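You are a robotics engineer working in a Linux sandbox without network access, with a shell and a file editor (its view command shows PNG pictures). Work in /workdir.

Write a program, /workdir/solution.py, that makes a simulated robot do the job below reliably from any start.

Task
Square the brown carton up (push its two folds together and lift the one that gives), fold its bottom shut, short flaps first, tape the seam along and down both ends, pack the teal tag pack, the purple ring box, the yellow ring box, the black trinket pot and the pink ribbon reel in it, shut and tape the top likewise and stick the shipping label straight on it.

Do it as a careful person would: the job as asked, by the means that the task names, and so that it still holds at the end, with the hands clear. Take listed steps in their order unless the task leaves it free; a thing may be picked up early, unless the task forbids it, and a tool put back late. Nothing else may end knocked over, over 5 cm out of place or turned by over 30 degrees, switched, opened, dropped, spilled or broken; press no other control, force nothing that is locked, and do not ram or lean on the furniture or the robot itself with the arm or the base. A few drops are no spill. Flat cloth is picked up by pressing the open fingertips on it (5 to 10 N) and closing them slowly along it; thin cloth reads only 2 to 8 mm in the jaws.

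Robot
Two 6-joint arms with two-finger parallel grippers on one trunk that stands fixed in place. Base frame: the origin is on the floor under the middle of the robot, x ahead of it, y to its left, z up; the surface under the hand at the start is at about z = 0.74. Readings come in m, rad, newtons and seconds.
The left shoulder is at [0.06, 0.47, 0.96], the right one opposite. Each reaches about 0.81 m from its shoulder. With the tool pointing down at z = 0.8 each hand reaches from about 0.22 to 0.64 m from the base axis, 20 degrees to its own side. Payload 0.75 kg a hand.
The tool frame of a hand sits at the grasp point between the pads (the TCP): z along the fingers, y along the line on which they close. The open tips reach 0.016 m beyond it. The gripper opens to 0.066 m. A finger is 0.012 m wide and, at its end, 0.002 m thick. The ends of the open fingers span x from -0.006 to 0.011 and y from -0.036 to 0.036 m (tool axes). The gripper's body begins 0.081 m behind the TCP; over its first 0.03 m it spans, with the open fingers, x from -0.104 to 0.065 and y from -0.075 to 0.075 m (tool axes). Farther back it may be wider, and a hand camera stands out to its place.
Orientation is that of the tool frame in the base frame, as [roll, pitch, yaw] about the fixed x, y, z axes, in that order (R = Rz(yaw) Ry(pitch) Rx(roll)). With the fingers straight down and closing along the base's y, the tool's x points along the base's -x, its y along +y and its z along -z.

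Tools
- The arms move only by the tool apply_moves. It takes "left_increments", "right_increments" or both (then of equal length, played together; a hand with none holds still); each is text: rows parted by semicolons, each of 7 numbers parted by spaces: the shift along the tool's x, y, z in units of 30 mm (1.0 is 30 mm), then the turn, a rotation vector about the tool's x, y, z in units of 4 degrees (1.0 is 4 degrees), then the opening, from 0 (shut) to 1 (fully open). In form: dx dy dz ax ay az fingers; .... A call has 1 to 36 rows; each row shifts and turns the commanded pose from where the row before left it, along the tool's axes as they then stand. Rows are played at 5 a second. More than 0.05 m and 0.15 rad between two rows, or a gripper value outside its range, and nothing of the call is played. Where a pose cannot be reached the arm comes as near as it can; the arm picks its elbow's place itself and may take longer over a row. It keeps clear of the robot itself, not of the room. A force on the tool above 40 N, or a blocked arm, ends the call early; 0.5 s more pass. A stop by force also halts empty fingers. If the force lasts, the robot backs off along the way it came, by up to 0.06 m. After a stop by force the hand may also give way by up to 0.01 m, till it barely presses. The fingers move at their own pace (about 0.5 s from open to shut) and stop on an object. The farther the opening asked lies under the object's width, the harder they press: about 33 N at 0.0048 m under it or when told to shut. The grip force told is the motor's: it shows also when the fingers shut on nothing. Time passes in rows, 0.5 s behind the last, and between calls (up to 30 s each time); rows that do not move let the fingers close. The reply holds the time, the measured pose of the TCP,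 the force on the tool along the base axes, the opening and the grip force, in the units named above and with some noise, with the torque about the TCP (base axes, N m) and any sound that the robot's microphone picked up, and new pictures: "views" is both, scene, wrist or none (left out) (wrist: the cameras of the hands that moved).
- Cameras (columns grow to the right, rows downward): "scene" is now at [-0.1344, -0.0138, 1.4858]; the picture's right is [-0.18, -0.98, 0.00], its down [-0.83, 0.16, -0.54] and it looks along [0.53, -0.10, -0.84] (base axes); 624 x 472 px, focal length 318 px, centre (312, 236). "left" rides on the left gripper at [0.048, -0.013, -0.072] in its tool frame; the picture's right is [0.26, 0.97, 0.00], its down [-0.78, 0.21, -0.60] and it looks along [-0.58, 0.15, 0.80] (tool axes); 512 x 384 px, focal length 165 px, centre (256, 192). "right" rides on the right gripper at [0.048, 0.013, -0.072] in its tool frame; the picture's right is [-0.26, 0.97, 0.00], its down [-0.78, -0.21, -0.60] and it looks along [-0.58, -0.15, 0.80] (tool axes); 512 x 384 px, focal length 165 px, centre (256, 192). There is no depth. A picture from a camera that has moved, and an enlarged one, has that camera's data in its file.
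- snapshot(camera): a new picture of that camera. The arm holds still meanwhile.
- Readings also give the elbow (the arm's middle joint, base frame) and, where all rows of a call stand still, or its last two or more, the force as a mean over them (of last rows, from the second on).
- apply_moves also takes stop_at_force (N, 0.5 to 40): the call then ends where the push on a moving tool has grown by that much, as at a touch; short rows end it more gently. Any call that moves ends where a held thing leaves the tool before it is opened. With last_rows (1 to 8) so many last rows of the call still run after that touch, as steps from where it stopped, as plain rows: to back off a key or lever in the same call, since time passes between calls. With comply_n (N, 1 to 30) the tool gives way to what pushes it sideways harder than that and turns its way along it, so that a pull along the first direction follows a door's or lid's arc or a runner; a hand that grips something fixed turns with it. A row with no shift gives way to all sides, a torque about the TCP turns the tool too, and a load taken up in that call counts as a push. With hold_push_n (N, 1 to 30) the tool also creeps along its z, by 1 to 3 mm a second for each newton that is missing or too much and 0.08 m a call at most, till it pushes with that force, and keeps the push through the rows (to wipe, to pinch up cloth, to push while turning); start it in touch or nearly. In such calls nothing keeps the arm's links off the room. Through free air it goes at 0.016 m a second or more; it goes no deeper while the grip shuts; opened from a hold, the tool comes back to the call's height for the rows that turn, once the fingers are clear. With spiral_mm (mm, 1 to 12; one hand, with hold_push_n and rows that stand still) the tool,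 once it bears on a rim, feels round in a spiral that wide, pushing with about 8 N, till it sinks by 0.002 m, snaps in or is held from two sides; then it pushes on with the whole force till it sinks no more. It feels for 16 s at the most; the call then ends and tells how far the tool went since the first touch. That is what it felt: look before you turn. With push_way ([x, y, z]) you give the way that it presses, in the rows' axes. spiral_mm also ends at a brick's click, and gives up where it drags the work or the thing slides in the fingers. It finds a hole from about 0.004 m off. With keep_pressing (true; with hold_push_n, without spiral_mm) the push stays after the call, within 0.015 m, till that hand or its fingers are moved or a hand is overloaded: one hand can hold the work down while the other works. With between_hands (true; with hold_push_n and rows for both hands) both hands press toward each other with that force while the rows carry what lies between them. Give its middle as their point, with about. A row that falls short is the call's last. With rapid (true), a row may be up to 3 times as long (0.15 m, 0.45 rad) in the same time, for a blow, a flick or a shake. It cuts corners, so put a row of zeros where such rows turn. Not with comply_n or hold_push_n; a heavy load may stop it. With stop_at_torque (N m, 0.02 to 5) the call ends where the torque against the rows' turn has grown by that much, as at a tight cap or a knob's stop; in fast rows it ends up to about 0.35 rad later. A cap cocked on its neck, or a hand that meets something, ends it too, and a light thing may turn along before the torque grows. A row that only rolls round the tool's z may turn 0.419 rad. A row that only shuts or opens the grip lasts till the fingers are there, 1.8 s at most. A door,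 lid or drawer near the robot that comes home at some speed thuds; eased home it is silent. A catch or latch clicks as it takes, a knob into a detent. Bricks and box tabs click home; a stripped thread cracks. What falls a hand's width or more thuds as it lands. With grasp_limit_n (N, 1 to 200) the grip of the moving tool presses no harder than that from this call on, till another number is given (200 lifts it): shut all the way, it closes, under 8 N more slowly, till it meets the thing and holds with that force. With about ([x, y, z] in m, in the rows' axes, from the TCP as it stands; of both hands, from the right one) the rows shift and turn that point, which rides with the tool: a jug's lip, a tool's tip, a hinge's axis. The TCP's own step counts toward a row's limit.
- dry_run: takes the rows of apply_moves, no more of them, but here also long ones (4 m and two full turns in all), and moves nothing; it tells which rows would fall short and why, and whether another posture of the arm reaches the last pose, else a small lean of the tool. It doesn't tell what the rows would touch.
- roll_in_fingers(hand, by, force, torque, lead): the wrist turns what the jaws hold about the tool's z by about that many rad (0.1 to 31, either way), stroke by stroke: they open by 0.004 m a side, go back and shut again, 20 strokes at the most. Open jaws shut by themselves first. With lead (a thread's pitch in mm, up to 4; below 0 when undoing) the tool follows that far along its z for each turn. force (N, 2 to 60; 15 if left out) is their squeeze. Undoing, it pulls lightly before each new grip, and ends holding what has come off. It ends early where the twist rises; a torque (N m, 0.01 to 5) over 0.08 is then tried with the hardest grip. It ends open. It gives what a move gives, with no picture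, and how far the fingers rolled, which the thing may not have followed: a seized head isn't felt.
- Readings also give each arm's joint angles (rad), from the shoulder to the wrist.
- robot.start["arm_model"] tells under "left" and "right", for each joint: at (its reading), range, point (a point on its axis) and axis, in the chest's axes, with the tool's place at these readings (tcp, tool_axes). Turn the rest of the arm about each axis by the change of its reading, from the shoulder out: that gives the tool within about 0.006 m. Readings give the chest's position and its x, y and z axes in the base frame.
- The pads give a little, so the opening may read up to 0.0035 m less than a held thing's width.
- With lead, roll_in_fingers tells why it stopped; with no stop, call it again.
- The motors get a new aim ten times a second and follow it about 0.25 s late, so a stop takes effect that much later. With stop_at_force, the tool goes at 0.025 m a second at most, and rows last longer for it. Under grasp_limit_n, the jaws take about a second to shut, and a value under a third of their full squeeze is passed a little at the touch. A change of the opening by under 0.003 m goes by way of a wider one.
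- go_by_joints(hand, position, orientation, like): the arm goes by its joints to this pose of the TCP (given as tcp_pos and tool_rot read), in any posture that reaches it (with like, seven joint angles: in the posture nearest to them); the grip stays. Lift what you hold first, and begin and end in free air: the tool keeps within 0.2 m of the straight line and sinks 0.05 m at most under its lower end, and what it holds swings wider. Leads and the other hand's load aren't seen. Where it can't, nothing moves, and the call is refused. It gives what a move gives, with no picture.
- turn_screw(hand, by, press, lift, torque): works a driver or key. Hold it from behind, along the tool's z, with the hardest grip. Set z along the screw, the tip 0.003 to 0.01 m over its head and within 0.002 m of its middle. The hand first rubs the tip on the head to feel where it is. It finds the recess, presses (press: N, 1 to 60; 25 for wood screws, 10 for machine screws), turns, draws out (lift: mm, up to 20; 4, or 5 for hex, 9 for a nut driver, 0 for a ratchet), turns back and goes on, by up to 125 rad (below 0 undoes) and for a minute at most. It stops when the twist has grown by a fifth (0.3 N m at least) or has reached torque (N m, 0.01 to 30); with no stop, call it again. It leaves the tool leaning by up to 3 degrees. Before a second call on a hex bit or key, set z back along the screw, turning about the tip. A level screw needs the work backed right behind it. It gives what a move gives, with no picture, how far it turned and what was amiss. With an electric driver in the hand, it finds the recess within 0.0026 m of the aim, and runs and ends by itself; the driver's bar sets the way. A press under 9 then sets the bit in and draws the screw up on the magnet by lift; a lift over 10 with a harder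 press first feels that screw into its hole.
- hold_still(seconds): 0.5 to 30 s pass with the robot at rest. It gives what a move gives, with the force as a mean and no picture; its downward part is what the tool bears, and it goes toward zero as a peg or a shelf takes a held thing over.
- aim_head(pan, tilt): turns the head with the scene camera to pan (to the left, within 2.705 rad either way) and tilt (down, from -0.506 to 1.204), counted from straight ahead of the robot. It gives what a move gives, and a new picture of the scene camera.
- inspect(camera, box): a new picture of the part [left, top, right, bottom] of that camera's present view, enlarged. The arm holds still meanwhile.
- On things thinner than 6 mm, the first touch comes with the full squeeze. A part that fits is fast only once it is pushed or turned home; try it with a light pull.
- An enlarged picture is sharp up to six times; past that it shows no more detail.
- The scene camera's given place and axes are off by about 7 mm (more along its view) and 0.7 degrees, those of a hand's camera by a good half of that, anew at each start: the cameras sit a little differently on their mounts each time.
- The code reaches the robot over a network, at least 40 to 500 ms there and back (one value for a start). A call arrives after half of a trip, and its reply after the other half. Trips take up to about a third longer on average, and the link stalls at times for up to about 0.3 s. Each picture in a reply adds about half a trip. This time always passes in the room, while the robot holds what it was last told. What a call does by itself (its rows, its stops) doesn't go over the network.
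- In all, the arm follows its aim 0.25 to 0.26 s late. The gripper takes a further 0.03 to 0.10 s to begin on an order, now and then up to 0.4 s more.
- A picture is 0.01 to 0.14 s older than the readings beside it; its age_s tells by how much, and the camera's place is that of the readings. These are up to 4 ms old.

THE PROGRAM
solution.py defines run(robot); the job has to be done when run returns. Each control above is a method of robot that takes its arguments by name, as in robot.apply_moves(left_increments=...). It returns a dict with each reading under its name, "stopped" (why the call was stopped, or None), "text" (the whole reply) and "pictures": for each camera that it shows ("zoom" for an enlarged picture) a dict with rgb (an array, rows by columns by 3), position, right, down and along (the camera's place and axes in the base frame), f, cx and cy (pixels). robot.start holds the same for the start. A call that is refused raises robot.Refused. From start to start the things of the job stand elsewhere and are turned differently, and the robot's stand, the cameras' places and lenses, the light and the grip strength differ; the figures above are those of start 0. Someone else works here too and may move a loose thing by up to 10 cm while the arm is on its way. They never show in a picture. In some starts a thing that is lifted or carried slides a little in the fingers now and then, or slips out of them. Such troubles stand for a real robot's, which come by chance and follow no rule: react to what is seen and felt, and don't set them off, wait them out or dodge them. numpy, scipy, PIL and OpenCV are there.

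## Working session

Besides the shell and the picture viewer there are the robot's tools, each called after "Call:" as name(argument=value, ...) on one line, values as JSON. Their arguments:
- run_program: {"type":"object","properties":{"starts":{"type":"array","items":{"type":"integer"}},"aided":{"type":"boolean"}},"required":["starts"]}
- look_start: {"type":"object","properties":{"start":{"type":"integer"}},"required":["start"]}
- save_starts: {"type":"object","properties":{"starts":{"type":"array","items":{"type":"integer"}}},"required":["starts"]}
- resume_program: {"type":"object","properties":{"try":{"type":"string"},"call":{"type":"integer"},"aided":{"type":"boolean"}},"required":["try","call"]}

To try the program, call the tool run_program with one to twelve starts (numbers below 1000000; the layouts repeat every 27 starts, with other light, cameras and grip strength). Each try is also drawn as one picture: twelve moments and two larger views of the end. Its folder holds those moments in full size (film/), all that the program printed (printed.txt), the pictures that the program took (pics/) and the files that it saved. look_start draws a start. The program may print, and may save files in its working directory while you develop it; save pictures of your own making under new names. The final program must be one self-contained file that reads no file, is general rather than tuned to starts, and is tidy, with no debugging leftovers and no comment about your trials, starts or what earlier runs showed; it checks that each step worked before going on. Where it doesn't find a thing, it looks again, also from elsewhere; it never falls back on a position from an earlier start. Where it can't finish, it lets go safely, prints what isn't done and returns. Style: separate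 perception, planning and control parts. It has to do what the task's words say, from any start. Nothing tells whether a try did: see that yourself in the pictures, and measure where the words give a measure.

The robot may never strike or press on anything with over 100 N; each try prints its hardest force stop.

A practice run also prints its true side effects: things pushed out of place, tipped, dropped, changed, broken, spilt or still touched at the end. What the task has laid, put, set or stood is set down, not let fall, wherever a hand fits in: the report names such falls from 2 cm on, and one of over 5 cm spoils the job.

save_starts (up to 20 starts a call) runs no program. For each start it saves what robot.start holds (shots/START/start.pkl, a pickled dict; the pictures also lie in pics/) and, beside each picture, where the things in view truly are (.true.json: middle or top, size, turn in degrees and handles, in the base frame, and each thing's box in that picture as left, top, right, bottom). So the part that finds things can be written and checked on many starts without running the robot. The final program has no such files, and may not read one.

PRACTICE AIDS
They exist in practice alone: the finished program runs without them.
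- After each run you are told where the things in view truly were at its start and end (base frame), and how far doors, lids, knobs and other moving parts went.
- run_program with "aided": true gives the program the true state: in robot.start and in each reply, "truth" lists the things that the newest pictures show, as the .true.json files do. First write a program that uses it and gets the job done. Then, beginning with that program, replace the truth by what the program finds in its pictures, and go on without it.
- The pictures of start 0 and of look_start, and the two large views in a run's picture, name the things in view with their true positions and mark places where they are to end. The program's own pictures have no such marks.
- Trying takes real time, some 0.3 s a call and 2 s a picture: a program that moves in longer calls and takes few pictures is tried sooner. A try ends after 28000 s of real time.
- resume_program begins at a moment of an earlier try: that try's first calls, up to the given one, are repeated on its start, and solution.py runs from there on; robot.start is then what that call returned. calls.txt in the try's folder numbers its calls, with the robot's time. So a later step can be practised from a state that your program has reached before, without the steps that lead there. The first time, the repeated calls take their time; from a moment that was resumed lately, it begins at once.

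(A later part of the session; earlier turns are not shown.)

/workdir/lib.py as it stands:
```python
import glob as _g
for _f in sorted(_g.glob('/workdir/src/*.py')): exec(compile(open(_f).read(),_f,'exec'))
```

```bash
cd /workdir; cat src/m_plan.py; cat dry.py build.py
```

```text
# ======================================================================================
# Planning: where the hands have to be (angles in degrees)
# ======================================================================================

SIDE = {'left': 1, 'right': -1}
TIP = 0.016  # from the TCP to the finger tips
MIRROR = {'right': vec(1, 1, 1, 1, 1, 1), 'left': vec(-1, 1, 1, -1, 1, -1)}
PARKED = vec(-0.25, -0.70, 2.25, 0, 1.5, -0.25)
SURVEY = [vec(0.70, 0.30, 1.55, 0.0, 1.05, 0.15), vec(0.90, 0.35, 1.60, -0.83, 1.40, -0.05),
          vec(1.28, 0.08, 1.95, -0.80, 1.35, 0.72), vec(1.33, -0.10, 2.10, -0.90, 1.12, 2.30),
          vec(0.55, -0.22, 2.36, -0.80, 0.45, 0.90), vec(-0.07, -0.62, 2.44, 0.78, 1.10, -0.30)]


def leaning(lean, toward, roll):
    """Tool axes with the fingers leaning from straight down toward a bearing; unrolled, they close in that plane."""
    way = heading(rad(toward))
    fingers = way * sin(lean) - Z * cos(lean)
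    return tool_axes(fingers, turn(fingers, rad(roll)) @ (way * cos(lean) + Z * sin(lean)))


def tip_at(point, axes, x=0.0025, y=0.0):
    """The tool pose that puts the spot (x, y) of the finger tips at the point."""
    return Pose(point - axes @ vec(x, y, TIP), axes)


def lowest_at(point, axes, opening=SHUT):
    """The tool pose that puts the lowest edge of the finger tips at the point."""
    return Pose(point - axes @ lowest_spot(axes, opening), axes)


def lowest_spot(axes, opening=SHUT):
    corners = np.array([(x, side * (opening / 2 + 0.002), TIP) for x in (-0.006, 0.008) for side in (-1, 1)])
    heights = corners @ axes[2]
    return corners[heights < heights.min() + 0.001].mean(0)


class Places:
    """Where the work is done: clear of the board on the left, yet in reach of the left hand."""

    def __init__(self, board):
        edge = min(board.at(BOARD_HALF * (a, b, 0))[1] for a in (-1, 1) for b in (-1, 1))
        self.flat = level(0.445, min(-0.06, edge - 0.145), rad(-90))
        self.closing = level(0.365, min(-0.10, edge - 0.097), 0)
        self.shearing = self.closing.shifted(0.045 * X)
        self.relays = [level(x, min(-0.02, edge - 0.05), 0) for x in (0.32, 0.39)]
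        self.packing = level(0.365, self.relays[0].p[1] - 0.2, 0)


# ---- The lying carton. `sheet` is its place: x toward the right fold, y toward the top flaps. ----

DRAG_SPOTS = {'left': vec(-0.06, 0, 0.0085), 'right': vec(0.11, 0, 0.012)}  # on its upper face


def drag_pose(sheet, hand, lean, up=0.0):
    return lowest_at(sheet.at(DRAG_SPOTS[hand]) + up * Z, leaning(lean, -60 * SIDE[hand], -90 * (hand == 'left')))


def drag_leans(start, goal):
    """For each hand that can drag the carton from the start to the goal, the least lean with which it can."""
    leans = {}
    for hand, options in (('left', (28, 36, 44)), ('right', (15, 25, 35))):
        for lean in reversed(options):
            if ARMS[hand].reaches([drag_pose(sheet, hand, lean, up) for sheet in (start, goal) for up in (0.12, 0)]):
                leans[hand] = lean
    return leans


def wall_pin(sheet, x, up):
    """The left hand on the upper left wall."""
    return sheet @ lowest_at(vec(x, 0.015, 0.009 + up), leaning(42, 18, -90), 0.04)


def flap_scoop(sheet, radius, angle=0, up=0.0, x=0.015):
    """The right hand's lower finger under the upper left flap, on an arc about its crease."""
    return sheet @ tip_at(vec(x, -0.045 - radius * cos(angle), 0.006 + radius * sin(angle) + up), leaning(45, 102, 0), y=-OPEN / 2)


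def flap_pin(sheet, y, up):
    """The left hand on the lower flap, under the bent one."""
    return sheet @ lowest_at(vec(-0.04, y, 0.003 + up), leaning(40, 60, -90))


def fold_scoop(sheet, radius, angle=0, up=0.0, lean=None):
    """The right hand's lower finger under the right fold, on an arc about the crease that it hinges on."""
    axes = leaning(min(55, 32 + angle / 2) if lean is None else lean, 180, 0)
    return sheet @ tip_at(vec(0.11 + radius * cos(angle), -0.04, 0.003 + radius * sin(angle) + up), axes, y=-OPEN / 2)


def left_fold_push(sheet, gap, up=0.0):
    return sheet @ lowest_at(vec(-0.112 - gap, 0, 0.002 + up), leaning(35, 0, -90), OPEN)


def right_fold_push(sheet, shear, gap=0.0):
    """The right hand's fingers against the right fold, reaching a little below it."""
    axes = leaning(max(0, 10 - shear / 6), 180, 90)
    fold = vec(0.113 + 2 * HALF_WIDTH * cos(shear) + gap, 0, 0.005 + 2 * HALF_WIDTH * sin(shear))
    return sheet @ Pose(fold - axes @ vec(0.0144, 0, -0.002), axes)


def tipped(carton, tilt):
    """The mouth of the lying carton when it's tilted up about its far edge."""
    return carton.mouth.turned(carton.place.R[:, 0], -rad(tilt), carton.place.at(0, 0.12, 0))


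def raising(carton, place):
    """The mouth's frames on the way from lying to standing at the place."""
    frames, start = [], carton.walls.p
    for share in np.linspace(0.2, 1, 5):
        mouth = tipped(carton, 15 + 75 * share).turned(Z, wrap(place.yaw - carton.walls.yaw) * math.sin(1.2 * share) / math.sin(1.2))
        middle = start + (place.p - start) * vec(share, share ** 3, 0) - 0.02 * math.sin(math.pi * share) * Y
        frames.append(mouth.shifted((middle - mouth.at(-MOUTH.p)) * (1, 1, 0) + 0.008 * Z))
    return frames


# ---- The standing carton. `mouth` is its frame amid the upper creases. ----

def flap_grip(carton, hand, splay, lean=None):
    """The hand pinching its side's long flap, which is splayed outward; the fingers lean as much or as given."""
    side = SIDE[hand]
    slant, along = (0, 0) if hand == 'right' else (0, -0.04) if carton.stance == 'upright' else (18, -0.02)
    flap, back = (vec(0, side * sin(angle), cos(angle)) for angle in (splay, splay if lean is None else lean))
    crease = side * (HALF_WIDTH * heading(rad(carton.shear)) + CARD / 2 * Y) + along * X
    return carton.mouth @ Pose(crease + 0.046 * flap, tool_axes(X * sin(slant) - back * cos(slant), np.cross(back, X)))


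def short_flap_push(mouth, hand, angle, face, lean, out=0.0, up=0.0):
    """Shut finger tips on the near (left hand) or the far short flap; face is 1 for its outside, -1 for its inside."""
    end = -SIDE[hand]
    spot = vec(end * (0.111 + out - 0.055 * sin(angle) + face * 0.005 * cos(angle)), 0,
               up + 0.055 * cos(angle) + face * 0.005 * sin(angle))
    return mouth @ tip_at(spot, tool_axes(vec(0, end * sin(lean), -cos(lean)), -end * X), x=0.001)


def long_flap_push(mouth, hand, angle, out=0.0, up=0.0):
    """Open finger tips on the outside of the hand's long flap."""
    side = SIDE[hand]
    spot = vec(0, side * (0.0755 + out - 0.058 * sin(angle) + 0.004 * cos(angle)), up + 0.058 * cos(angle) + 0.004 * sin(angle))
    return mouth @ tip_at(spot, leaning(np.interp(angle, (55, 90), (70, 52)), -90 * side, -90), x=0.004)


def wedge(mouth, up):
    """The right hand between the edges of the short flaps, in the half that the left flap doesn't cover."""
    return mouth @ tip_at(vec(0, -0.035, up), leaning(10, 90, 90))


def straddle(mouth, up):
    """The left hand with a finger on each long flap, near the robot's end."""
    return mouth @ lowest_at(vec(-0.075, 0, 0.005 + up), leaning(45, -45, -90), OPEN)


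def top_pin(mouth, up):
    """The left hand on the left flap, beside the tape."""
    return mouth @ lowest_at(vec(0.05, 0.045, 0.004 + up), leaning(58, -90, -90), OPEN)


def clasp(middle, hand, pitch, gap=0.0, lean=60):
    """Open finger tips on a long wall, turned about the line through both hands."""
    side = SIDE[hand]
    return middle @ tip_at(side * (0.0785 + gap) * Y, leaning(lean, -90 * side, -90), x=0.008).turned(Y, rad(pitch), 0 * Z)


# ---- The tape gun ----

GUN_GRIP = Pose((-0.183, 0.033, -0.007), tool_axes(vec(cos(58), 0, -sin(58)), Y))
GUN_HELD = Pose((-0.182, 0.033, -0.005), tool_axes(vec(cos(55.3), 0, -sin(55.3)), Y))  # the grip once the gun hangs in it
GUN_WEIGHT, GUN_CENTRE = 5.0, vec(-0.125, 0.045, 0)
TAPE_TOP, TAPE_WALL = 0.0155, 0.1245  # where the roller's axis runs, from the mouth


def gun_pose(mouth, x, z, lean):
    """The gun over the seam with its roller at (x, z), its handle leaning from upright toward the robot."""
    forward, axis = vec(sin(lean), 0, -cos(lean)), -Y
    return mouth @ Pose((x, 0, z), np.column_stack([forward, np.cross(axis, forward), axis]))


def leaning_spot(mouth, hold):
    """Where on the seam the gun can be leant back by bending the wrist straight through, with no swing of its rolls."""
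    def least_bend(x):
        postures = [ARMS['right'].solve(gun_pose(mouth, x, TAPE_TOP, lean) @ hold.inv()) for lean in range(20, 56)]
        return min(1 if q is None else abs(q[4]) for q in postures)

    return min(np.arange(-0.09, 0.031, 0.005), key=least_bend)


# ---- The goods ----

# In the carton: x, y, and the tilt toward the end wall that keeps the gripper's body inside.
SLOTS = {'teal tag pack': (0.0, 0.027, 0), 'purple ring box': (-0.058, 0.038, 9), 'yellow ring box': (-0.054, -0.041, 6),
         'black trinket pot': (0.058, 0.038, 9), 'pink ribbon reel': (0.042, -0.042, 4)}
BASE_PLATE = Figure.block(vec(-0.3, -1, 0.5), vec(0.178, 1, 0.833))


def hand_outline(opening):
    """Points on the fingers, the rail and the two cameras, in the tool's frame."""
    fingers = [(x * (0.008 + 0.021 * t), side * (opening / 2 + thick * (0.002 + 0.024 * t)), TIP - 0.068 * t)
               for t in np.linspace(0, 1, 8) for x in (-1, 0, 1) for side in (-1, 1) for thick in (0, 1)]
    blocks = (((-0.025, 0.025), (-0.076, 0.076), (-0.1, -0.075)), ((-0.12, -0.07), (-0.021, 0.021), (-0.135, -0.093)),
              ((0.04, 0.062), (-0.022, 0.022), (-0.097, -0.072)))
    lattices = [np.meshgrid(*(np.linspace(low, high, 2 + int((high - low) / 0.014)) for low, high in block)) for block in blocks]
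    return np.concatenate([fingers, *(np.stack(lattice, -1).reshape(-1, 3) for lattice in lattices)])


def nip(frame, good, lean):
    """The hand on a good, leaning toward the frame's y, with the big camera on the upper side."""
    return frame @ tip_at((good.height - 0.016) * Z, leaning(abs(lean), math.copysign(90, lean), -90), x=0.001)


def best_pick(hand, good, frame, ways, obstacles):
    """The roomiest grip on the good from which the hand can go on by one of {lean: poses}: (grip, poses), or None."""
    outline, options = hand_outline(OPEN), []
    for lean, way in ways.items():
        for angle in good.turns if ARMS[hand].reaches(way) else []:
            grip = nip(frame.turned(Z, rad(angle)), good, lean)
            poses = [grip.backed(0.09), grip.backed(0.04), grip]
            points = np.concatenate([pose.at(outline) for pose in poses])
            room = min(obstacles.distance(points), points[:, 2].min() - TABLE + 0.005) if ARMS[hand].reaches(poses) else 0
            if room > 0.006:
                options.append((min(room, 0.014) - 0.0001 * abs(lean) - 0.002 * grip.gap(way[-1])[1], grip, way))
    return max(options, key=lambda option: option[0])[1:] if options else None


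def way_into(carton, good, lean):
    """The right hand's poses from over the carton down to the good's slot in it."""
    x, y, tilt = SLOTS[good.name]
    slot = carton.place @ Pose((x, y, 0.011 + 0.025 * sin(tilt)), turn(Y, -np.sign(x) * rad(tilt)))
    rise = carton.place.R @ vec(-0.2 * np.sign(x), -0.08 * np.sign(y), 1)
    return [nip(slot, good, lean).shifted(up * rise) for up in (0.18, 0.06, 0.03, 0)]


"""offline kinematic run of the Job with stubbed eyes; prints the tightest clearances per action"""
from lib import *
import json,glob,sys,inspect
def layout(s):
    T={}
    for f in glob.glob('/workdir/shots/%d/pics/*.true.json'%s):
        t=json.load(open(f)); t=t if isinstance(t,list) else t.get('things',t); T.update({o['name']:o for o in t})
    for f in glob.glob('/workdir/runs/066_start%d/truth.pkl'%s): T.update(pickle.load(open(f,'rb')))
    L={}; o=T['black work board']; L['board']=level(*o['centre'][:2],rad(o['yaw']))
    edge=min(L['board'].at(BOARD_HALF*(a,b,0))[1] for a in (-1,1) for b in (-1,1)); L['edge']=edge
    o=T['shipping label']; L['label']=level(*o['centre'][:2],rad(o['yaw']+90))
    o=T.get('red tape gun'); L['gun']=level(*o['centre'][:2],rad(o['yaw']))@Pose(vec(.142,-.051,0)+HUB) if o else level(.54 if s%2 else .43,edge-.52,0)
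    o=T['brown carton']; L['carton']=Carton('lying',*o['centre'][:2],rad(o['yaw']),2)
    L['goods']={g.name:level(*T[g.name]['centre'][:2],rad(T[g.name]['yaw']+90),.748) for g in GOODS}
    return L
CARDF=Figure(panels=[(vec(.61,-.4,.74),vec(.15,0,.26),.7*Y)])
class FakeRobot:
    Refused=RuntimeError
    start={'left_joint angles':[0.916,0.349,0,1.272,0,1.541,0.915],'right_joint angles':[0.726,0.199,0,1.442,0,1.52,0.721],'left_gripper_width':.066,'right_gripper_width':.066,'left_ft_force':[0,0,0],'right_ft_force':[0,0,0],'time':0}
def outline(op):
    w=np.array([[a,b,z] for a in (-.03,.03) for b in (-.03,.03) for z in (-.15,-.19,-.23)]); return np.r_[hand_outline(op),w]
def part_of(p): return 'finger' if p[2]>-.06 else 'wrist' if p[2]<-.14 else 'd405' if p[0]<-.06 else 'cube' if p[0]>.035 else 'rail'
def near(F,P):
    corner,a,b=F.panels.transpose(1,0,2); off=P[:,None]-corner
    for side in (a,b): off=off-side*np.clip((off*side).sum(2)/(side*side).sum(1),0,1)[...,None]
    d=np.linalg.norm(off,axis=2).min(1); return d.min(),d.argmin()
def dry(L,last=99,first=0,limit=.012,verbose=False):
    g=globals(); job=Job(FakeRobot()); d=job.driver; W={}; clock=[0]
    job.board,job.places,job.label,job.gun,job.goods,job.carton=L['board'],Places(L['board']),L['label'],L['gun'],dict(L['goods']),L['carton']
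    def rec(action,key,v,lim,info=''):
        if v<lim and v<W.get((action,key),(9,))[0]: W[action,key]=(v,info)
    def play(paths,free=(),**o):
        st=[f for f in inspect.stack(0) if f.filename.endswith('p_job.py') or f.filename.endswith('q_label.py')]; names=[f.function for f in st]
        action='/'.join(n for n in names[::-1] if n not in ('persist','<lambda>','seal','square_up','pack','turn_over','open_top','close','roll','stroke','shape'))+':%s'%job.carton.stance[:4]
        gliding=inspect.stack(0)[1].function=='glide'; n=max(map(len,paths.values())); clock[0]+=.2*n+1
        held=[f.frame.f_locals.get('good') for f in st if f.function in ('take','hand_on','put_in')]
        obs={'goods':sum([x.body.placed(job.goods[x.name]) for x in GOODS if x.name in job.goods and x not in held],Figure.block(vec(5,5,5),vec(6,6,6))),'feeder':FEEDER.placed(job.label),'card':CARDF,'plate':BASE_PLATE}
        if job.hold is None and not set(names)&{'take_gun','put_gun_back'}: obs['gun']=GUN.figure.placed(job.gun)
        if gliding: obs['carton']=job.carton.figure
        for k in range(n):
            for h,p in paths.items():
                a=d.arms[h]; a.posture,a.opening,a.push=p[min(k,len(p)-1)]; a.read_joints=a.posture.copy(); a.width=.022 if job.hold is not None or 'take_gun' in names else a.opening
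            O={h:outline(a.opening) for h,a in d.arms.items()}; P={h:a.aim.at(O[h]) for h,a in d.arms.items()}
            for h in paths:
                q=d.arms[h].posture; M=ARMS[h]
                rec(action,h[0]+' joint',M.margin(q),.08,np.degrees(q).round()); rec(action,h[0]+' span',.606-np.linalg.norm(M.links(q)[1]-M.shoulder),.012)
                if not gliding and 'roll' not in names: rec(action,h[0]+' q4',abs(q[4]),.2)
                for nme,F in obs.items():
                    v,i=near(F,P[h]); rec(action,h[0]+' '+nme,v,limit,part_of(O[h][i])+' line%d'%st[0].lineno)
                m=O[h][:,2]<-.06; rec(action,h[0]+' table',P[h][m,2].min()-TABLE,limit)
                if h=='right' and job.hold is not None:
                    G=GUN_FIGURE.placed(d.right.aim@job.hold); pts=G.points(G.stations(.015))
                    for nme,F in obs.items(): rec(action,'GUN '+nme,near(F,pts)[0],limit)
                    rec(action,'GUN left',spatial.distance.cdist(pts,P['left']).min(),limit)
            rec(action,'hands',spatial.distance.cdist(P['left'],P['right']).min(),limit)
        d.heard='heard: rip'
        if not gliding:
            F=job.carton.figure; pts=F.points(F.stations(.015))
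            for nme in ('goods','feeder','card','gun'):
                if nme in obs and 'shape' not in names: rec(action,'CARTON '+nme,near(obs[nme],pts)[0],limit)
    d.play=play; d.call=lambda *a,**k:None
    job.mark=job.show=job.told=job.told_gun=job.told_roll=job.check_pinch=job.check_grip=lambda *a,**k:None
    job.eyes.zoom=job.eyes.look=job.eyes.refit=lambda *a,**k:None
    def fc(p,gs,*a): clock[0]+=4; return gs[0],1.
    import lib
    ns=Job.seal.__globals__; ns.update(find_carton=fc,carton_now=lambda p,c:c,tape_cover=lambda *a:[1,1],gun_in_hand=lambda p,t,h:(h,1.),print=lambda *a,**k:(verbose or str(a[0]).startswith(('Try','With'))) and sys.stdout.write(' '.join(map(str,a))+'\n'))
    Thing.find=lambda s,p,c,r,floor=None:(job.gun if s is GUN else job.label if s is LABEL else job.goods[s.name],1.)
    for a in d.arms.values(): a.posture=a.read_joints=PARKED*MIRROR[a.hand]
    for name,step,rounds in job.steps()[2:last+1]:
        if not job.persist(step,min(rounds,9)): print('NOT DONE',name); break
    return W,clock[0],job
def report(starts,**k):
    A={}
    for s in starts:
        L=layout(s) if isinstance(s,int) else s; s=L.get('name',s); W,t,_=dry(L,**k); print(s,'edge %.3f t %.0f'%(L['edge'],t))
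        for key,(v,i) in W.items(): A.setdefault(key,[]).append((v,s,i))
    for key,l in A.items():
        l.sort(key=lambda x:x[0]); print(*key,'%.3f'%l[0][0],l[0][2],'starts',[x[1] for x in l])
#!/usr/bin/env python3
"""build.py exp/x.py [runs/NNN/ck_tag.pkl]  -> solution.py (dev build)"""
import sys,glob,base64
src=''.join(open(f).read() for f in sorted(glob.glob('/workdir/src/*.py')))
res=None
if len(sys.argv)>2:
    res=base64.b64encode(open(glob.glob(sys.argv[2])[0],'rb').read()).decode()
src+='\nRESUME = %r\n'%res+open(sys.argv[1]).read()
open('/workdir/solution.py','w').write(src)
compile(src,'solution.py','exec')
```

```bash
cd /workdir; sed -n 1,370p src/p_job.py
```

```text
# ======================================================================================
# The job
# ======================================================================================

def both(pose, hands=HANDS):
    return {hand: pose(hand) for hand in hands}


class Job:
    """Each step looks at the work and says whether it is done; if not, it takes the next action toward that."""

    def __init__(self, robot):
        self.driver = Driver(robot)
        self.eyes = Eyes(self.driver)
        self.carton = Carton('lying', 0.42, -0.12, rad(-90), 2)
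        self.goods = {}  # by name, the frames of those that are not yet packed
        self.board = self.label = self.gun = self.places = None
        self.hold = None  # the gun's frame in the right hand's, while it is held
        self.taped = False

    def steps(self):
        packing = [('pack the ' + good.name, lambda good=good: self.pack(good), 8) for good in GOODS]
        return [('calibrate the cameras', self.calibrate, 3), ('find the things', self.survey, 2),
                ('square the carton up', self.square_up, 16), ('shut and tape the bottom', self.seal, 10),
                ('turn the carton over', self.turn_over, 7), ('open the top', self.open_top, 7), *packing,
                ('shut and tape the top', self.seal, 10), ('stick the label on', self.stick_label, 4)]

    def persist(self, step, rounds):
        for _ in range(rounds):
            try:
                self.mark()  # DEV
                if step():
                    return True
            except Trouble as trouble:
                print('Trying again, as %s.' % trouble)
                self.withdraw()
        return False

    # ---- Getting out of the way, and looking ----

    def park(self, hands=HANDS):
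        self.driver.glide(both(lambda hand: PARKED * MIRROR[hand], hands))

    def clear_off(self, hands=HANDS):
        """Draw the hands back along their fingers, lift them over the work and park them."""
        def way(hand):
            arm = self.driver.arms[hand]
            if np.abs(arm.posture - PARKED * MIRROR[hand]).max() < 0.1:
                return [arm.posture]
            back = arm.model.carried(arm.posture, -0.05 * arm.aim.R[:, 2])
            return [back, arm.model.carried(back, max(0, 1.02 - arm.model.tool(back).p[2]) * Z), PARKED * MIRROR[hand]]

        self.driver.glide(both(way, hands))

    def withdraw(self):
        """Let go of everything and park."""
        for _ in range(3):
            try:
                if self.hold is not None:
                    self.clear_off(['left'])
                    self.put_gun_back()
                for hand, arm in self.driver.arms.items():
                    if arm.opening < 0.03:
                        self.driver.grip(hand, min(OPEN, max(0.035, arm.width + 0.012)))
                return self.clear_off()
            except Trouble as trouble:
                print('Withdrawing again, as %s.' % trouble)

    def views(self, point, radius, hands=HANDS):
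        """Pictures of a place: as things stand, then with the free hands out of the way, then from those hands."""
        yield self.eyes.zoom(point, radius)
        if hands:
            self.clear_off(hands)
        yield self.eyes.zoom(point, radius + 0.05)
        for hand in hands:
            self.driver.glide({hand: SURVEY[2 if SIDE[hand] * point[1] < 0.3 else 0] * MIRROR[hand]})
            picture = self.eyes.look(hand)
            self.park([hand])
            yield picture

    def see(self, thing, centre, reach, hands=HANDS):
        floor = self.floor if isinstance(thing, Good) else lambda point: TABLE
        for picture in self.views(vec(*centre[:2], TABLE + thing.height), reach + 0.06, hands):
            frame, quality = thing.find(picture, centre, reach, floor)
            if quality > 0.4:
                return frame
        raise Trouble('the %s is not to be seen' % thing.name)

    def floor(self, point):
        on_board = self.board is None or np.all(np.abs(self.board.local(point)[:2]) < BOARD_HALF[:2])
        return TABLE + BOARD_HEIGHT * on_board

    def see_carton(self, *others):
        """Look for the carton as it is expected, then farther around and also as the others."""
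        expected = self.carton
        found, quality = find_carton(self.eyes.zoom(expected.mouth.p, 0.2), [expected], 0.03, rad(10))
        if quality < 0.48:
            for picture in self.views(expected.walls.p, 0.3):
                found, quality = find_carton(picture, [expected, *others], 0.16, rad(45))
                if quality > 0.4:
                    found, quality = max((found, quality), find_carton(self.eyes.zoom(found.mouth.p, 0.2), [found], 0.01, 0.05),
                                         key=lambda result: result[1])
                if quality > 0.45:
                    break
            else:
                raise Trouble('the carton is not to be seen')
        self.carton = found
        self.told(found, quality)  # DEV
        return found

    def confirm_carton(self):
        """With the hands about to touch the carton, make sure that it's still where it was seen."""
        now = carton_now(self.eyes.zoom(self.carton.mouth.p, 0.27), self.carton)
        if not now.is_at(self.carton.place, 0.012, 5):
            self.carton = now
            raise Trouble('the carton is no longer where it was seen')

    def calibrate(self):
        self.eyes.aim_head(-0.12, 0.88)
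        shots = []
        for posture in SURVEY:
            self.driver.glide(both(lambda hand: posture * MIRROR[hand]))
            self.driver.call('hold_still', seconds=0.5)
            shots += [self.eyes.raw(hand) for hand in HANDS]
        self.park()
        for point, radius in (((0.7, -0.1, 0.87), 0.17), ((0.47, 0.17, 0.77), 0.17), ((0.45, -0.3, 0.76), 0.22)):
            shots.append(self.eyes.raw('scene', self.eyes.box_around(vec(*point), radius)))
        return self.eyes.learn(shots) < 0.012

    def survey(self):
        self.goods = {good.name: self.see(good, vec(0.42, 0.16, 0), 0.18) for good in GOODS}
        middle = np.mean([frame.p for frame in self.goods.values()], 0)
        for picture in self.views(middle, 0.2):
            board, quality = fit_rigid(Edges(picture), BOARD, level(*middle[:2], 0), 0.05, math.pi / 2)
            if quality > 0.45:
                self.board, self.places = board, Places(board)
                self.label = self.see(LABEL, vec(0.62, 0.15, 0), 0.16)
                self.gun = self.see(GUN, vec(0.5, -0.5, 0), 0.2)
                return True
        raise Trouble('the board is not to be seen')

    # ---- Squaring the carton up ----

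    def square_up(self):
        other = Carton('upended', *self.places.shearing.p[:2], 0, 35) if self.carton.stance == 'lying' else \
            Carton('lying', 0, 0, 0, 30).at(self.places.flat)
        carton = self.see_carton(other)
        if carton.stance == 'upended':
            if abs(carton.shear - 90) < 7:
                return True
            self.pinch()
            self.shear()
        elif carton.shear > 23:
            self.stand_up()
            self.see_carton()
            self.pinch(['left'])
            self.shear()
        elif carton.shear > 9 and carton.is_at(self.places.flat, 0.05, 20):
            self.squeeze()
        elif not carton.is_at(self.places.flat, 0.02, 8) or not self.eyes.calibration.touches:
            self.drag()
        elif carton.far > -13:
            self.bend_flap()
        else:
            self.lift_fold()
        return False

    def drag(self):
        """Slide the flat carton to the work place under the finger tips; their height on it refines the calibration."""
        d, start, goal = self.driver, self.carton.place, self.places.flat
        leans = drag_leans(start, goal)
        if 'right' not in leans:
            raise Trouble('the carton is out of reach')
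        if 'left' not in leans:
            goal = start.shifted(goal.at(DRAG_SPOTS['right']) - start.at(DRAG_SPOTS['right']))

        def tips(sheet, up=0.0):
            return both(lambda hand: drag_pose(sheet, hand, leans[hand], up), leans)

        d.glide({hand: [tips(start, 0.12)[hand], tips(start, 0.04)[hand]] for hand in leans}, opening=SHUT)
        self.confirm_carton()
        press = both(lambda hand: -9 * Z)
        d.go(tips(start, 0.012), speed=0.08)
        d.move(tips(start), speed=0.05)
        d.move(tips(start), push=press)
        d.move(tips(goal), push=press, speed=0.05, rest=1)
        touches = both(lambda hand: (d.arms[hand].read_joints, lowest_spot(d.arms[hand].pose.R), goal.at(DRAG_SPOTS[hand])[2]), leans)
        print('  touch', {h: round(1000 * (d.arms[h].pose.at(t[1])[2] - t[2]), 1) for h, t in touches.items()}, leans)  # DEV
        d.go(tips(goal, 0.05))
        self.carton = self.carton.at(goal)
        self.eyes.calibration.touches.update(touches)
        self.eyes.refit()

    def bend_flap(self):
        """Bend the upper left flap up, so that the one under it can be held down."""
        d, sheet = self.driver, self.carton.place
        d.glide({'left': [wall_pin(sheet, -0.03, 0.11), wall_pin(sheet, -0.01, 0.04)],
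                 'right': [flap_scoop(sheet, 0.09, up=0.11, x=0.1), flap_scoop(sheet, 0.09, up=0.054)]},
                opening={'left': 0.04, 'right': OPEN})
        self.confirm_carton()
        d.go({'left': wall_pin(sheet, -0.01, 0.016), 'right': flap_scoop(sheet, 0.09, up=0.014)}, speed=0.08)
        d.go({'right': flap_scoop(sheet, 0.09)}, speed=0.04)
        d.move({'left': wall_pin(sheet, -0.01, 0)}, speed=0.05)
        d.move({'left': wall_pin(sheet, -0.01, 0)}, push={'left': -14 * Z})
        d.move({'right': flap_scoop(sheet, 0.071)}, speed=0.04)
        for radius, angles in ((0.07, (10, 20, 30, 40, 25, 8)), (0.06, (8, 25, 45, 60, 45))):
            d.move({'right': [flap_scoop(sheet, radius, angle) for angle in angles]}, speed=0.05)
        d.move({'right': [flap_scoop(sheet, 0.065, 25), flap_scoop(sheet, 0.1, 10)]}, speed=0.05)
        d.go({'left': wall_pin(sheet, -0.04, 0.11), 'right': flap_scoop(sheet, 0.095, up=0.1, x=0.2)})
        self.carton = self.carton.but(far=-20)

    def lift_fold(self):
        """Hold the lower layer down and lift the right fold, which gives, out of the dead flat."""
        d, sheet = self.driver, self.carton.place
        d.glide({'left': [flap_pin(sheet, -0.135, 0.12), flap_pin(sheet, -0.135, 0.05)],
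                 'right': [fold_scoop(sheet, 0.16, up=0.12), fold_scoop(sheet, 0.162, up=0.05)]},
                opening={'left': SHUT, 'right': OPEN})
        self.confirm_carton()
        d.go({'left': flap_pin(sheet, -0.135, 0.012), 'right': fold_scoop(sheet, 0.162, up=0.012)}, speed=0.06)
        d.go({'left': flap_pin(sheet, -0.128, 0.004), 'right': fold_scoop(sheet, 0.162)}, speed=0.04)
        d.move({'left': [flap_pin(sheet, -0.11, 0.004), flap_pin(sheet, -0.11, 0)]}, speed=0.04)
        d.move({'left': flap_pin(sheet, -0.11, 0)}, push={'left': -16 * Z})
        d.move({'right': fold_scoop(sheet, 0.145)}, speed=0.04)
        for radius, angles in ((0.145, (5, 10, 20, 30, 20, 10, 3)), (0.135, (3, 20, 35, 50, 35, 20))):
            d.move({'right': [fold_scoop(sheet, radius, angle) for angle in angles]}, speed=0.05)
        d.move({'right': [fold_scoop(sheet, 0.14, 8), fold_scoop(sheet, 0.17, up=0.027, lean=35)]}, speed=0.06)
        d.go({'left': [flap_pin(sheet, -0.14, 0.012), flap_pin(sheet, -0.14, 0.1)], 'right': fold_scoop(sheet, 0.19, up=0.09, lean=10)})
        self.carton = self.carton.but(shear=16)

    def squeeze(self):
        """Push the two folds together until the carton is square, and let it spring back."""
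        d, sheet, rest = self.driver, self.carton.place, self.carton.shear
        d.glide({'left': [left_fold_push(sheet, 0.013, 0.12), left_fold_push(sheet, 0.013, 0.05)],
                 'right': right_fold_push(sheet, rest, 0.015).shifted(0.05 * Z)}, opening=OPEN)
        self.confirm_carton()
        d.go({'left': left_fold_push(sheet, 0.01, 0.001), 'right': right_fold_push(sheet, rest, 0.012)}, speed=0.05)
        for force, shears in ((3, [rest]), (5, [rest + 5, 30, 45]), (2, [60, 75, 84] + [84] * 8), (0, [75, 60, 45, 30])):
            d.move({'left': left_fold_push(sheet, 0), 'right': [right_fold_push(sheet, shear) for shear in shears]},
                   speed=0.06, push=both(lambda hand: SIDE[hand] * force * sheet.R[:, 0]))
        aside = right_fold_push(sheet, 30, 0.02)
        d.go({'left': [left_fold_push(sheet, 0.013, 0.008), left_fold_push(sheet, 0.018, 0.15)], 'right': [aside, aside.shifted(0.08 * Z)]})
        self.carton = self.carton.but(shear=31)

    def stand_up(self):
        """Take the lying carton by its upper long flap and stand it on its top flaps. The hand keeps its hold."""
        d, carton = self.driver, self.carton
        grip = flap_grip(carton, 'right', 0, 33).shifted(0.002 * Z)
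        before = grip.shifted(0.004 * Z - 0.037 * carton.place.R[:, 1])
        d.glide({'left': PARKED * MIRROR['left'], 'right': before.shifted(0.07 * Z)}, opening=0.05)
        self.confirm_carton()
        d.go({'right': before})
        d.go({'right': grip}, speed=0.05)
        spot = carton.mouth.local(grip.p)
        d.move({'right': [(Pose(tipped(carton, tilt).at(spot), grip.R), opening)
                          for tilt, opening in ((4, 0.03), (9, 0.016), (14, 0.007), (16, SHUT))]}, speed=0.08, rest=2)
        self.check_pinch(['right'])
        held = carton.mouth.inv() @ flap_grip(carton, 'right', 3)
        path = [mouth @ held for mouth in raising(carton, self.places.shearing)]
        d.move({'right': path}, speed=0.1)
        self.carton = Carton('upended', 0, 0, 0, carton.shear + 4, far=carton.far).at(self.places.shearing)
        d.move({'right': path[-1].shifted(-0.007 * Z)}, speed=0.05)

    def pinch(self, hands=HANDS):
        """Take hold of the standing carton's long flaps."""
        d, carton = self.driver, self.carton
        rests = both(lambda hand: -getattr(carton, hand))

        def way(hand, lean):
            grip = flap_grip(carton, hand, rests[hand] + 4, lean)
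            out = carton.mouth.R @ vec(0, SIDE[hand] * sin(rests[hand]), cos(rests[hand]))
            return [grip.shifted(0.06 * out + 0.04 * Z + 0.04 * SIDE[hand] * Y), grip.shifted(0.055 * out), grip.shifted(0.04 * out), grip]

        def least_lean(hand):
            leans = max(28, rests[hand] + 3) + vec(0, 8, 16, 24)
            return next((lean for lean in leans if ARMS[hand].reaches(way(hand, lean))), leans[-1])

        leans = both(least_lean)
        ways = both(lambda hand: way(hand, leans[hand]), hands)
        d.glide({hand: poses[:2] for hand, poses in ways.items()}, opening=0.05)
        self.confirm_carton()
        d.go({hand: poses[2] for hand, poses in ways.items()})
        d.go({hand: poses[3] for hand, poses in ways.items()}, speed=0.06)

        def closing(hand):
            splays = np.interp((0.4, 0.68, 0.92, 1), (0, 1), (rests[hand], leans[hand] - 3))
            if hand not in hands:
                return [flap_grip(carton, hand, splay) for splay in splays]
            return [(flap_grip(carton, hand, splay, leans[hand]), opening) for splay, opening in zip(splays, (0.03, 0.015, 0.006, SHUT))]

        d.move(both(closing), rest=2)
        self.check_pinch(HANDS)
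        self.carton = carton.but(left=3 - leans['left'], right=3 - leans['right'])

    def check_pinch(self, hands):
        print('  pinch', [round(self.driver.arms[hand].width * 1000, 1) for hand in hands])  # DEV
        if not all(0.0008 < self.driver.arms[hand].width < 0.008 for hand in hands):
            raise Trouble('a flap is not in the fingers')

    def shape(self, *stages, up=0.004, **options):
        """With both long flaps pinched, take the carton through the given stages, a little off the table."""
        self.driver.move(both(lambda hand: [flap_grip(stage, hand, -getattr(stage, hand)).shifted(up * Z) for stage in stages]), **options)
        self.carton = stages[-1]

    def shear(self):
        """Shear the pinched carton well past square, as it springs back, and bring it to the closing place."""
        carton = self.carton.but(left=-25, right=-25).at(self.places.shearing)
        peak = 152 if carton.shear < 90 else 70
        self.shape(*(carton.but(shear=shear) for shear in np.linspace(carton.shear, peak, 8)), speed=0.05, rest=12)
        self.shape(*(carton.but(shear=shear) for shear in np.linspace(peak, 90, 5)), speed=0.05)
        self.splay(self.places.closing)

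    def splay(self, place, left=72, right=102):
        """Bend the pinched long flaps outward, so that they stay out of the way, and leave the carton at the place."""
        start, up = self.carton, 0.09 if self.carton.stance == 'upright' else 0.004
        self.shape(start, up=up, speed=0.08)
        self.shape(start.at(self.places.closing), up=up, speed=0.06)
        self.shape(*(self.carton.but(left=start.left - share * (left + start.left), right=start.right - share * (right + start.right))
                     for share in np.linspace(0.2, 1, 5)), up=up, rest=12)
        eased = self.carton.but(left=-0.53 * left - 2, right=-0.53 * right - 4)
        self.shape(eased.but(left=(eased.left - left) / 2, right=(eased.right - right) / 2), eased, up=up)
        self.set_down(place, min(up, 0.03))

    def set_down(self, place, up):
        """Carry the pinched carton to the place and let go."""
        d, carton = self.driver, self.carton.at(place)
        self.shape(carton, up=up, speed=0.1)
        self.shape(carton, up=0.001, speed=0.06)
        d.move(both(lambda hand: (d.arms[hand].aim, 0.04)), rest=2)
        d.go(both(lambda hand: d.arms[hand].aim.backed(0.06)))

    # ---- Shutting and taping ----

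    def seal(self):
        carton = self.see_carton()
        if self.taped and min(carton.left, carton.right) > 80:
            self.taped = False
            shares = tape_cover(self.eyes.zoom(carton.walls.p, 0.13), carton.mouth)
            print('  cover', shares)  # DEV
            if min(shares) > 0.9:
                return True
            print('The tape has gaps; taping again.')
        if max(carton.left, carton.right) < 20:
            if carton.left > -15 or carton.right > -35:
                self.pinch()
                self.splay(self.places.closing)
                return False
            if not carton.is_at(self.places.closing, 0.025, 8):
                self.pinch()
                self.set_down(self.places.closing, 0.006)
                return False
            if min(carton.near, carton.far) < 52:
                self.crease_short_flaps()
                return False
        self.fold()
        self.take_gun()
        self.tape()
        self.put_gun_back()
        return False

    def crease_short_flaps(self):
        """Fold the short flaps far in, so that they stay half shut."""
        d, mouth = self.driver, self.carton.mouth
        starts = {'left': min(0, self.carton.near), 'right': min(0, self.carton.far)}

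        def push(hand, angle, out=0.0, up=0.0):
            return short_flap_push(mouth, hand, angle, 1, np.interp(angle, (70, 135), (23, 15)), out, up)

        d.glide(both(lambda hand: push(hand, starts[hand], 0.028, 0.06)), opening=SHUT)
        self.confirm_carton()
        d.go(both(lambda hand: push(hand, starts[hand], 0.028)))
```

```bash
cd /workdir; sed -n 370,701p src/p_job.py
```

```text
        d.go(both(lambda hand: push(hand, starts[hand], 0.028)))
        d.move(both(lambda hand: [push(hand, angle) for angle in (starts[hand], 0, 20, 40, 60, 80, 100, 115, 127)]), speed=0.08, rest=15)
        d.move(both(lambda hand: [push(hand, angle) for angle in (105, 85, 65, 45)]), speed=0.08)
        d.go(both(lambda hand: push(hand, 20, up=0.055)))
        self.carton = self.carton.but(near=62, far=62)

    def fold(self):
        """Shut the short flaps, then the long ones, and leave the left hand holding them down."""
        d, carton, mouth = self.driver, self.carton, self.carton.mouth
        starts = both(lambda hand: min(55, getattr(carton, hand) - 12))
        outside = both(lambda hand: [long_flap_push(mouth, hand, starts[hand], 0.04, 0.09), long_flap_push(mouth, hand, starts[hand], 0.03)])

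        def close(hand, force):
            d.move({hand: [long_flap_push(mouth, hand, angle) for angle in np.linspace(starts[hand], 82, 8)]}, speed=0.06)
            d.move({hand: long_flap_push(mouth, hand, 90)}, speed=0.06, push={hand: -force * Z})
            self.show('closed', [hand])  # DEV
            if d.arms[hand].lag > 0.015:
                raise Trouble('the %s flap does not go down' % hand)

        if carton.left < 35:
            d.glide({'left': outside['left'], 'right': [wedge(mouth, 0.11), wedge(mouth, 0.06)]}, opening=OPEN)
            self.confirm_carton()
            d.go({'left': outside['left'][1], 'right': wedge(mouth, 0.035)})
            d.move({'right': (wedge(mouth, -0.003), 0.06)}, speed=0.04)
            for up, opening in ((-0.005, 0.06), (-0.016, 0.053), (-0.028, 0.047)):
                d.move({'right': (wedge(mouth, up), opening)}, speed=0.03, rest=1, push={'right': -8 * Z})
            self.show('wedged', ['right'])  # DEV
            close('left', 14)
            d.grip('right', 0.02)
            d.go({'right': wedge(mouth, 0.08)})
        else:
            d.glide({'left': outside['left']}, opening=OPEN)
            self.confirm_carton()
            close('left', 14)
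        self.carton = carton.but(left=90, near=95, far=95)
        d.glide({'right': outside['right']}, opening=OPEN)
        d.go({'right': outside['right'][1]})
        close('right', 12)
        self.carton = self.carton.but(right=90)
        d.go({'left': [long_flap_push(mouth, 'left', 70), long_flap_push(mouth, 'left', 45),
                       long_flap_push(mouth, 'left', 35, up=0.03), straddle(mouth, 0.06)]})
        d.move({'left': straddle(mouth, 0)}, speed=0.06)
        d.move({'left': straddle(mouth, 0)}, push={'left': -22 * Z})
        d.go({'right': long_flap_push(mouth, 'right', 90, 0.05, 0.06)})
        self.park(['right'])
        carton, quality = find_carton(self.eyes.zoom(mouth.p, 0.17), [self.carton], 0.03, rad(12))
        self.told(carton, quality)  # DEV
        if quality < 0.4 or min(carton.left, carton.right) < 78:
            raise Trouble('the long flaps are not seen to be shut')
        self.carton = carton

    def gun_posture(self):
        grip = self.gun @ GUN_LYING @ GUN_GRIP
        postures = [q for q in ARMS['right'].postures(grip) if ARMS['right'].margin(q) > 0]
        if not postures:
            raise Trouble('the tape gun is out of reach')
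        return min(postures, key=lambda q: abs(q[3]))

    def take_gun(self):
        """Pick the gun up by its handle, with the wrist stiff as it's nearly straight, and see how it sits in the hand."""
        d, model = self.driver, ARMS['right']
        self.gun = self.see(GUN, self.gun.p, 0.12, ['right'])
        for _ in range(4):
            q = self.gun_posture()
            d.glide({'right': [model.carried(q, vec(-0.02, 0, 0.13)), model.carried(q, vec(-0.01, 0, 0.05))]}, opening=OPEN)
            now, quality = GUN.find(self.eyes.look('right'), self.gun.p, 0.12)
            if quality < 0.4 or now.gap(self.gun)[0] < 0.012 and now.gap(self.gun)[1] < rad(8):
                d.glide({'right': q}, speed=0.06)
                if 0.018 < d.grip('right', SHUT) < 0.027:
                    break
                d.grip('right', OPEN)
            self.clear_off(['right'])
            self.gun = self.see(GUN, self.gun.p, 0.12, ['right'])
        else:
            raise Trouble('the tape gun cannot be gripped')
        self.hold = GUN_HELD.inv()
        d.right.carry(GUN_WEIGHT, self.hold.at(GUN_CENTRE), self.hold.p)
        d.glide({'right': [model.carried(q, 0.05 * Z), model.carried(q, 0.15 * Z)]}, speed=0.08)
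        shown = gun_pose(self.carton.place, 0.03, 0.23, 15).shifted(-0.2 * Y)
        d.glide({'right': shown @ self.hold.inv()})
        hold, quality = gun_in_hand(self.eyes.zoom(shown.at(-0.1, 0.03, 0), 0.2), d.right.pose, self.hold)
        self.told_gun(hold, quality)  # DEV
        if quality < 0.3 or not 0.018 < d.right.width < 0.027:
            raise Trouble('the tape gun does not sit right in the hand')
        self.hold = hold

    def roll(self, x, z, lean, press=(0, 0), speed=0.03, **options):
        """Take the gun's roller to (x, z) from the mouth, pressing along these two. Says whether tape was drawn off."""
        d, mouth = self.driver, self.carton.mouth
        d.move({'right': gun_pose(mouth, x, z, lean) @ self.hold.inv()}, speed=speed,
               push={'right': mouth.R @ vec(press[0], 0, press[1])}, **options)
        self.told_roll(x, z, lean, press)  # DEV
        return 'rip' in d.heard

    def stroke(self, start, end, press):
        """Lay tape from one (x, z, lean) to the next; where none is heard to come, go over it again, pressing harder."""
        for more in (1, 1.25, 1.5):
            force = more * np.array(press)
            if more > 1:
                self.roll(*start, force)
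            if self.roll(*end, force):
                return
        raise Trouble('the tape does not stick')

    def tape(self):
        """Lay one strip up the far wall, along the seam and down the near wall, and cut it there."""
        d, mouth, top, wall = self.driver, self.carton.mouth, TAPE_TOP, TAPE_WALL
        d.go({'right': [(gun_pose(mouth, 0.15, 0.05, 5) @ self.hold.inv()).shifted(-0.1 * Y), gun_pose(mouth, 0.15, 0.03, 2) @ self.hold.inv()]})
        d.go({'right': gun_pose(mouth, 0.14, -0.05, 0) @ self.hold.inv()}, speed=0.06)
        self.roll(wall, -0.05, 0)
        self.roll(wall, -0.05, 0, (-6.5, 0), rest=2)
        self.stroke((wall, -0.05, 0), (wall, -0.03, 0), (-6.5, 0))
        self.stroke((wall, -0.03, 0), (wall, -0.004, 0), (-6.5, 0))
        for spot in ((wall + 0.003, 0, 0), (wall + 0.001, top + 0.01, 2), (0.095, top + 0.01, 2)):
            self.roll(*spot)
        self.roll(0.095, top, 2, (0, -8), rest=1)
        self.roll(0.112, top, 2, (0, -8))
        self.tape_seam()
        self.roll(-0.135, 0.008, 52, (-2, -4))
        self.roll(-0.13, -0.003, 57)
        self.roll(-wall, -0.003, 57, (6, 0))
        self.stroke((-wall, -0.003, 57), (-wall, -0.025, 57), (6, -1))
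        self.roll(-wall, -0.048, 57, (6, -1))
        for lean in (48, 42, 37, 33):
            self.roll(-wall, -0.048, lean, (4, 0))
            if 'snap' in d.heard:
                break
        self.roll(-0.15, -0.05, 45)
        self.roll(-0.165, -0.03, 52)
        d.go({'right': (gun_pose(mouth, -0.165, -0.01, 55) @ self.hold.inv()).shifted(-0.08 * Y)}, speed=0.05)
        self.taped = True
        self.clear_off(['left'])

    def tape_seam(self):
        """Draw the roller along the top, the left hand making way and then holding the carton from behind it."""
        d, mouth = self.driver, self.carton.mouth
        turning = leaning_spot(mouth, self.hold)
        print('  turning', turning)  # DEV
        last = (0.112, TAPE_TOP, 2)
        stops = [x for x in (0.085, 0.058, 0.03, 0.005, -0.02, -0.045, -0.07, -0.098) if abs(x - turning) > 0.012]
        holder = 'straddle'
        for x in sorted([*stops, turning], reverse=True):
            if holder == 'straddle' and x < 0.02:
                d.go({'left': [straddle(mouth, 0.05), straddle(mouth, 0.07).shifted(vec(-0.03, 0.12, 0))]})
                holder = None
            if holder is None and last[0] < -0.03:
                d.go({'left': [top_pin(mouth, 0.06).shifted(0.05 * Y), top_pin(mouth, 0.02)]})
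                d.move({'left': top_pin(mouth, 0)}, speed=0.04, push={'left': -20 * Z})
                holder = 'pin'
            lean = np.interp(x, (turning, 0.112), (20, 2)) if x >= turning else max(45, 55 - 150 * (turning - x))
            self.stroke(last, (x, TAPE_TOP, lean), (-2, -8))
            last = (x, TAPE_TOP, lean)
            if x == turning:
                last = (x, TAPE_TOP, 55)
                self.roll(*last, (0, -7))
        self.roll(-0.125, TAPE_TOP, 49, (-2, -8))

    def put_gun_back(self):
        d, model = self.driver, ARMS['right']
        if d.right.width > 0.015:
            aside = (gun_pose(self.carton.place, -0.12, 0.245, 52) @ self.hold.inv()).p - 0.15 * Y
            risen = model.carried(d.right.posture, max(0, aside[2] - d.right.aim.p[2]) * Z)
            q = self.gun_posture()
            d.glide({'right': [risen, model.carried(risen, min(0, aside[1] - d.right.aim.p[1]) * Y),
                               model.carried(q, 0.17 * Z), model.carried(q, 0.04 * Z)]})
            d.glide({'right': model.carried(q, 0.001 * Z)}, speed=0.04)
        self.hold = None
        d.right.carry()
        d.grip('right', 0.05)
        self.clear_off(['right'])

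    # ---- Turning the carton over and packing it ----

    def turn_over(self):
        shut = self.carton.but(left=90, near=90, right=90, far=90)
        stances = [shut.but(stance='upended'), shut.but(stance='on end'), Carton('upright', shut.x, shut.y, shut.yaw)]
        carton = self.see_carton(*(other for other in stances if other.stance != shut.stance))
        if carton.stance == 'upright':
            return True
        if carton.stance == 'upended':
            self.flip(stances[1], 0 * Z, -50, 60, 0.06)
        else:
            self.flip(stances[2], vec(-0.025, 0, 0.03), -65, 52, 0.03)
        return False

    def flip(self, goal, spot, pitch, lean, lift):
        """Clasp the carton at a spot off its middle, lift it and pitch it away by a quarter turn, to stand as the goal."""
        d, goal = self.driver, goal.at(self.places.closing)
        start, end = (Pose(carton.walls.p, carton.place.R) for carton in (self.carton, goal))

        def hands(frame, angle, gap=0.0):
            return both(lambda hand: clasp(frame @ Pose(turn(Y, rad(angle)) @ spot), hand, pitch + angle, gap, lean))

        def aloft(angle):
            between = start.toward(end, angle / 90)
            return Pose((*between.p[:2], start.p[2] + lift), between.R)

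        beside = hands(start, 0, 0.04)
        swing = [hands(aloft(angle), angle) for angle in range(15, 91, 15)]
        d.glide(both(lambda hand: [ARMS[hand].start_for([beside[hand].shifted(up * Z), *(poses[hand] for poses in swing)])
                                   for up in ((0.1, 0) if d.arms[hand].aim.gap(beside[hand])[0] > 0.1 else (0,))]), opening=OPEN)
        self.confirm_carton()
        press = both(lambda hand: -7 * SIDE[hand] * start.R[:, 1])
        d.go(hands(start, 0, 0.012))
        d.move(hands(start, 0), speed=0.04)
        d.move(hands(start, 0), push=press, rest=1)
        d.move(hands(aloft(0), 0), push=press, speed=0.08)
        d.move(both(lambda hand: [poses[hand] for poses in swing]), push=press)
        self.carton = goal
        d.move(hands(end.shifted(0.002 * Z), 90), push=press, speed=0.06, rest=1)
        d.go(hands(end, 90, 0.03), speed=0.08)
        if goal.stance == 'upright':
            d.go({hand: pose.shifted(0.12 * Z) for hand, pose in hands(end, 90, 0.05).items()})

    def open_top(self):
        carton = self.see_carton()
        if max(carton.near, carton.far) > -15 and carton.is_at(self.places.closing, 0.025, 8):
            self.spread_short_flaps()
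        elif max(carton.near, carton.far) > -15:
            self.pinch()
            self.set_down(self.places.closing, 0.006)
        elif max(carton.left, carton.right) > -38:
            self.pinch()
            self.splay(self.places.packing, left=106)
            self.clear_off()
        else:
            return True
        return False

    def spread_short_flaps(self):
        d, mouth = self.driver, self.carton.mouth.shifted(-0.002 * Z)

        def push(hand, angle, out=0.0, up=0.0):
            return short_flap_push(mouth, hand, angle, -1, 24, out, up)

        d.glide(both(lambda hand: push(hand, 0, -0.017, 0.065)), opening=SHUT)
        self.confirm_carton()
        d.go(both(lambda hand: push(hand, 0, -0.017)))
        d.move(both(lambda hand: [push(hand, angle) for angle in (0, -20, -40, -60, -75)]), speed=0.08, rest=5)
        d.move(both(lambda hand: [push(hand, angle) for angle in (-55, -35, -15)]), speed=0.08)
        d.go(both(lambda hand: push(hand, 0, up=0.075)))
        self.carton = self.carton.but(near=-28, far=-32)

    def pack(self, good):
        """The right hand packs; what it cannot take from where it stands, the left hand sets before it."""
        frame = self.goods[good.name] = self.see(good, self.goods[good.name].p, 0.13)
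        carton = self.see_carton()
        if not carton.is_at(self.places.packing, 0.03, 10):
            self.pinch()
            self.set_down(self.places.packing, 0.006)
            self.clear_off()
            return False
        others = [other.body.placed(self.goods[other.name]) for other in GOODS if other is not good and other.name in self.goods]
        obstacles = sum(others, BASE_PLATE + FEEDER.placed(self.label) + carton.figure)
        lean = math.copysign(15, SLOTS[good.name][1])
        pick = best_pick('right', good, frame, {lean: way_into(carton, good, lean)}, obstacles)
        if pick:
            return self.put_in(good, *pick)
        for relay in self.places.relays:
            if relay.gap(frame)[0] > 0.02 and obstacles.distance(good.body.placed(relay).lines[:, 0]) > 0.015:
                ways = {lean: [nip(relay, good, lean).backed(back) for back in (0.09, 0)] for lean in (-25, -38, -50)}
                pick = best_pick('left', good, frame, ways, obstacles)
                if pick:
                    self.hand_on(good, *pick)
                    self.goods[good.name] = relay
                    return False
        raise Trouble('no hand can get at the %s' % good.name)

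    def take(self, hand, good, grip, then):
        """Grip the good, after a last look from just over it, and draw it up."""
        d, model, frame = self.driver, ARMS[hand], self.goods[good.name]
        q = model.start_for([grip.backed(0.09), grip, *then])
        d.glide({hand: [model.carried(q, 0.08 * Z), q]}, opening=OPEN)
        d.go({hand: grip.backed(0.05)})
        now, quality = good.find(self.eyes.look(hand), frame.p, 0.03, self.floor)
        if quality < 0.35 or now.gap(frame)[0] > 0.01:
            raise Trouble('the %s is no longer where it was seen' % good.name)
        d.go({hand: grip}, speed=0.06)
        d.grip(hand, SHUT)
        self.check_grip(hand, good)
        d.go({hand: grip.backed(0.09)})
        self.check_grip(hand, good)

    def check_grip(self, hand, good):
        if not -0.007 < self.driver.arms[hand].width - good.width < 0.003:
            raise Trouble('the %s is not in the fingers' % good.name)

    def hand_on(self, good, grip, way):
        d = self.driver
        self.take('left', good, grip, way)
        d.go({'left': [way[0], way[1].backed(0.02)]})
        d.move({'left': way[1]}, speed=0.05)
        d.grip('left', OPEN)
        d.go({'left': way[0]})
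        self.clear_off(['left'])

    def put_in(self, good, grip, way):
        d, model = self.driver, ARMS['right']
        self.take('right', good, grip, [])
        d.glide({'right': [model.carried(d.right.posture, (way[0].p[2] - d.right.aim.p[2]) * Z), model.start_for(way)]})
        self.check_grip('right', good)
        d.go({'right': way[1]})
        d.move({'right': way[2:]}, speed=0.05)
        self.show('set', ['right'])  # DEV
        self.goods[good.name] = self.carton.place
        d.grip('right', d.right.width + 0.009)
        d.go({'right': way[1]})
        slot = self.carton.place.at(*SLOTS[good.name][:2], 0)
        inside, quality = good.find(self.eyes.look('right'), slot, 0.02, lambda point: TABLE + 0.008)
        d.go({'right': way[0]})
        self.park(['right'])
        if quality < 0.35:
            raise Trouble('the %s is not seen in the carton' % good.name)
        del self.goods[good.name]
        return True

    # ---- The label ----

    def stick_label(self):
        return True


def run(robot):
    job = Job(robot)
    steps = job.steps()
    for k, (name, step, rounds) in enumerate(steps):
        if not job.persist(step, rounds):
            print('Not done: %s.' % '; '.join(name for name, _, _ in steps[k:]))
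            break
    else:
        print('The carton is packed, taped and labelled.')
    job.withdraw()
```

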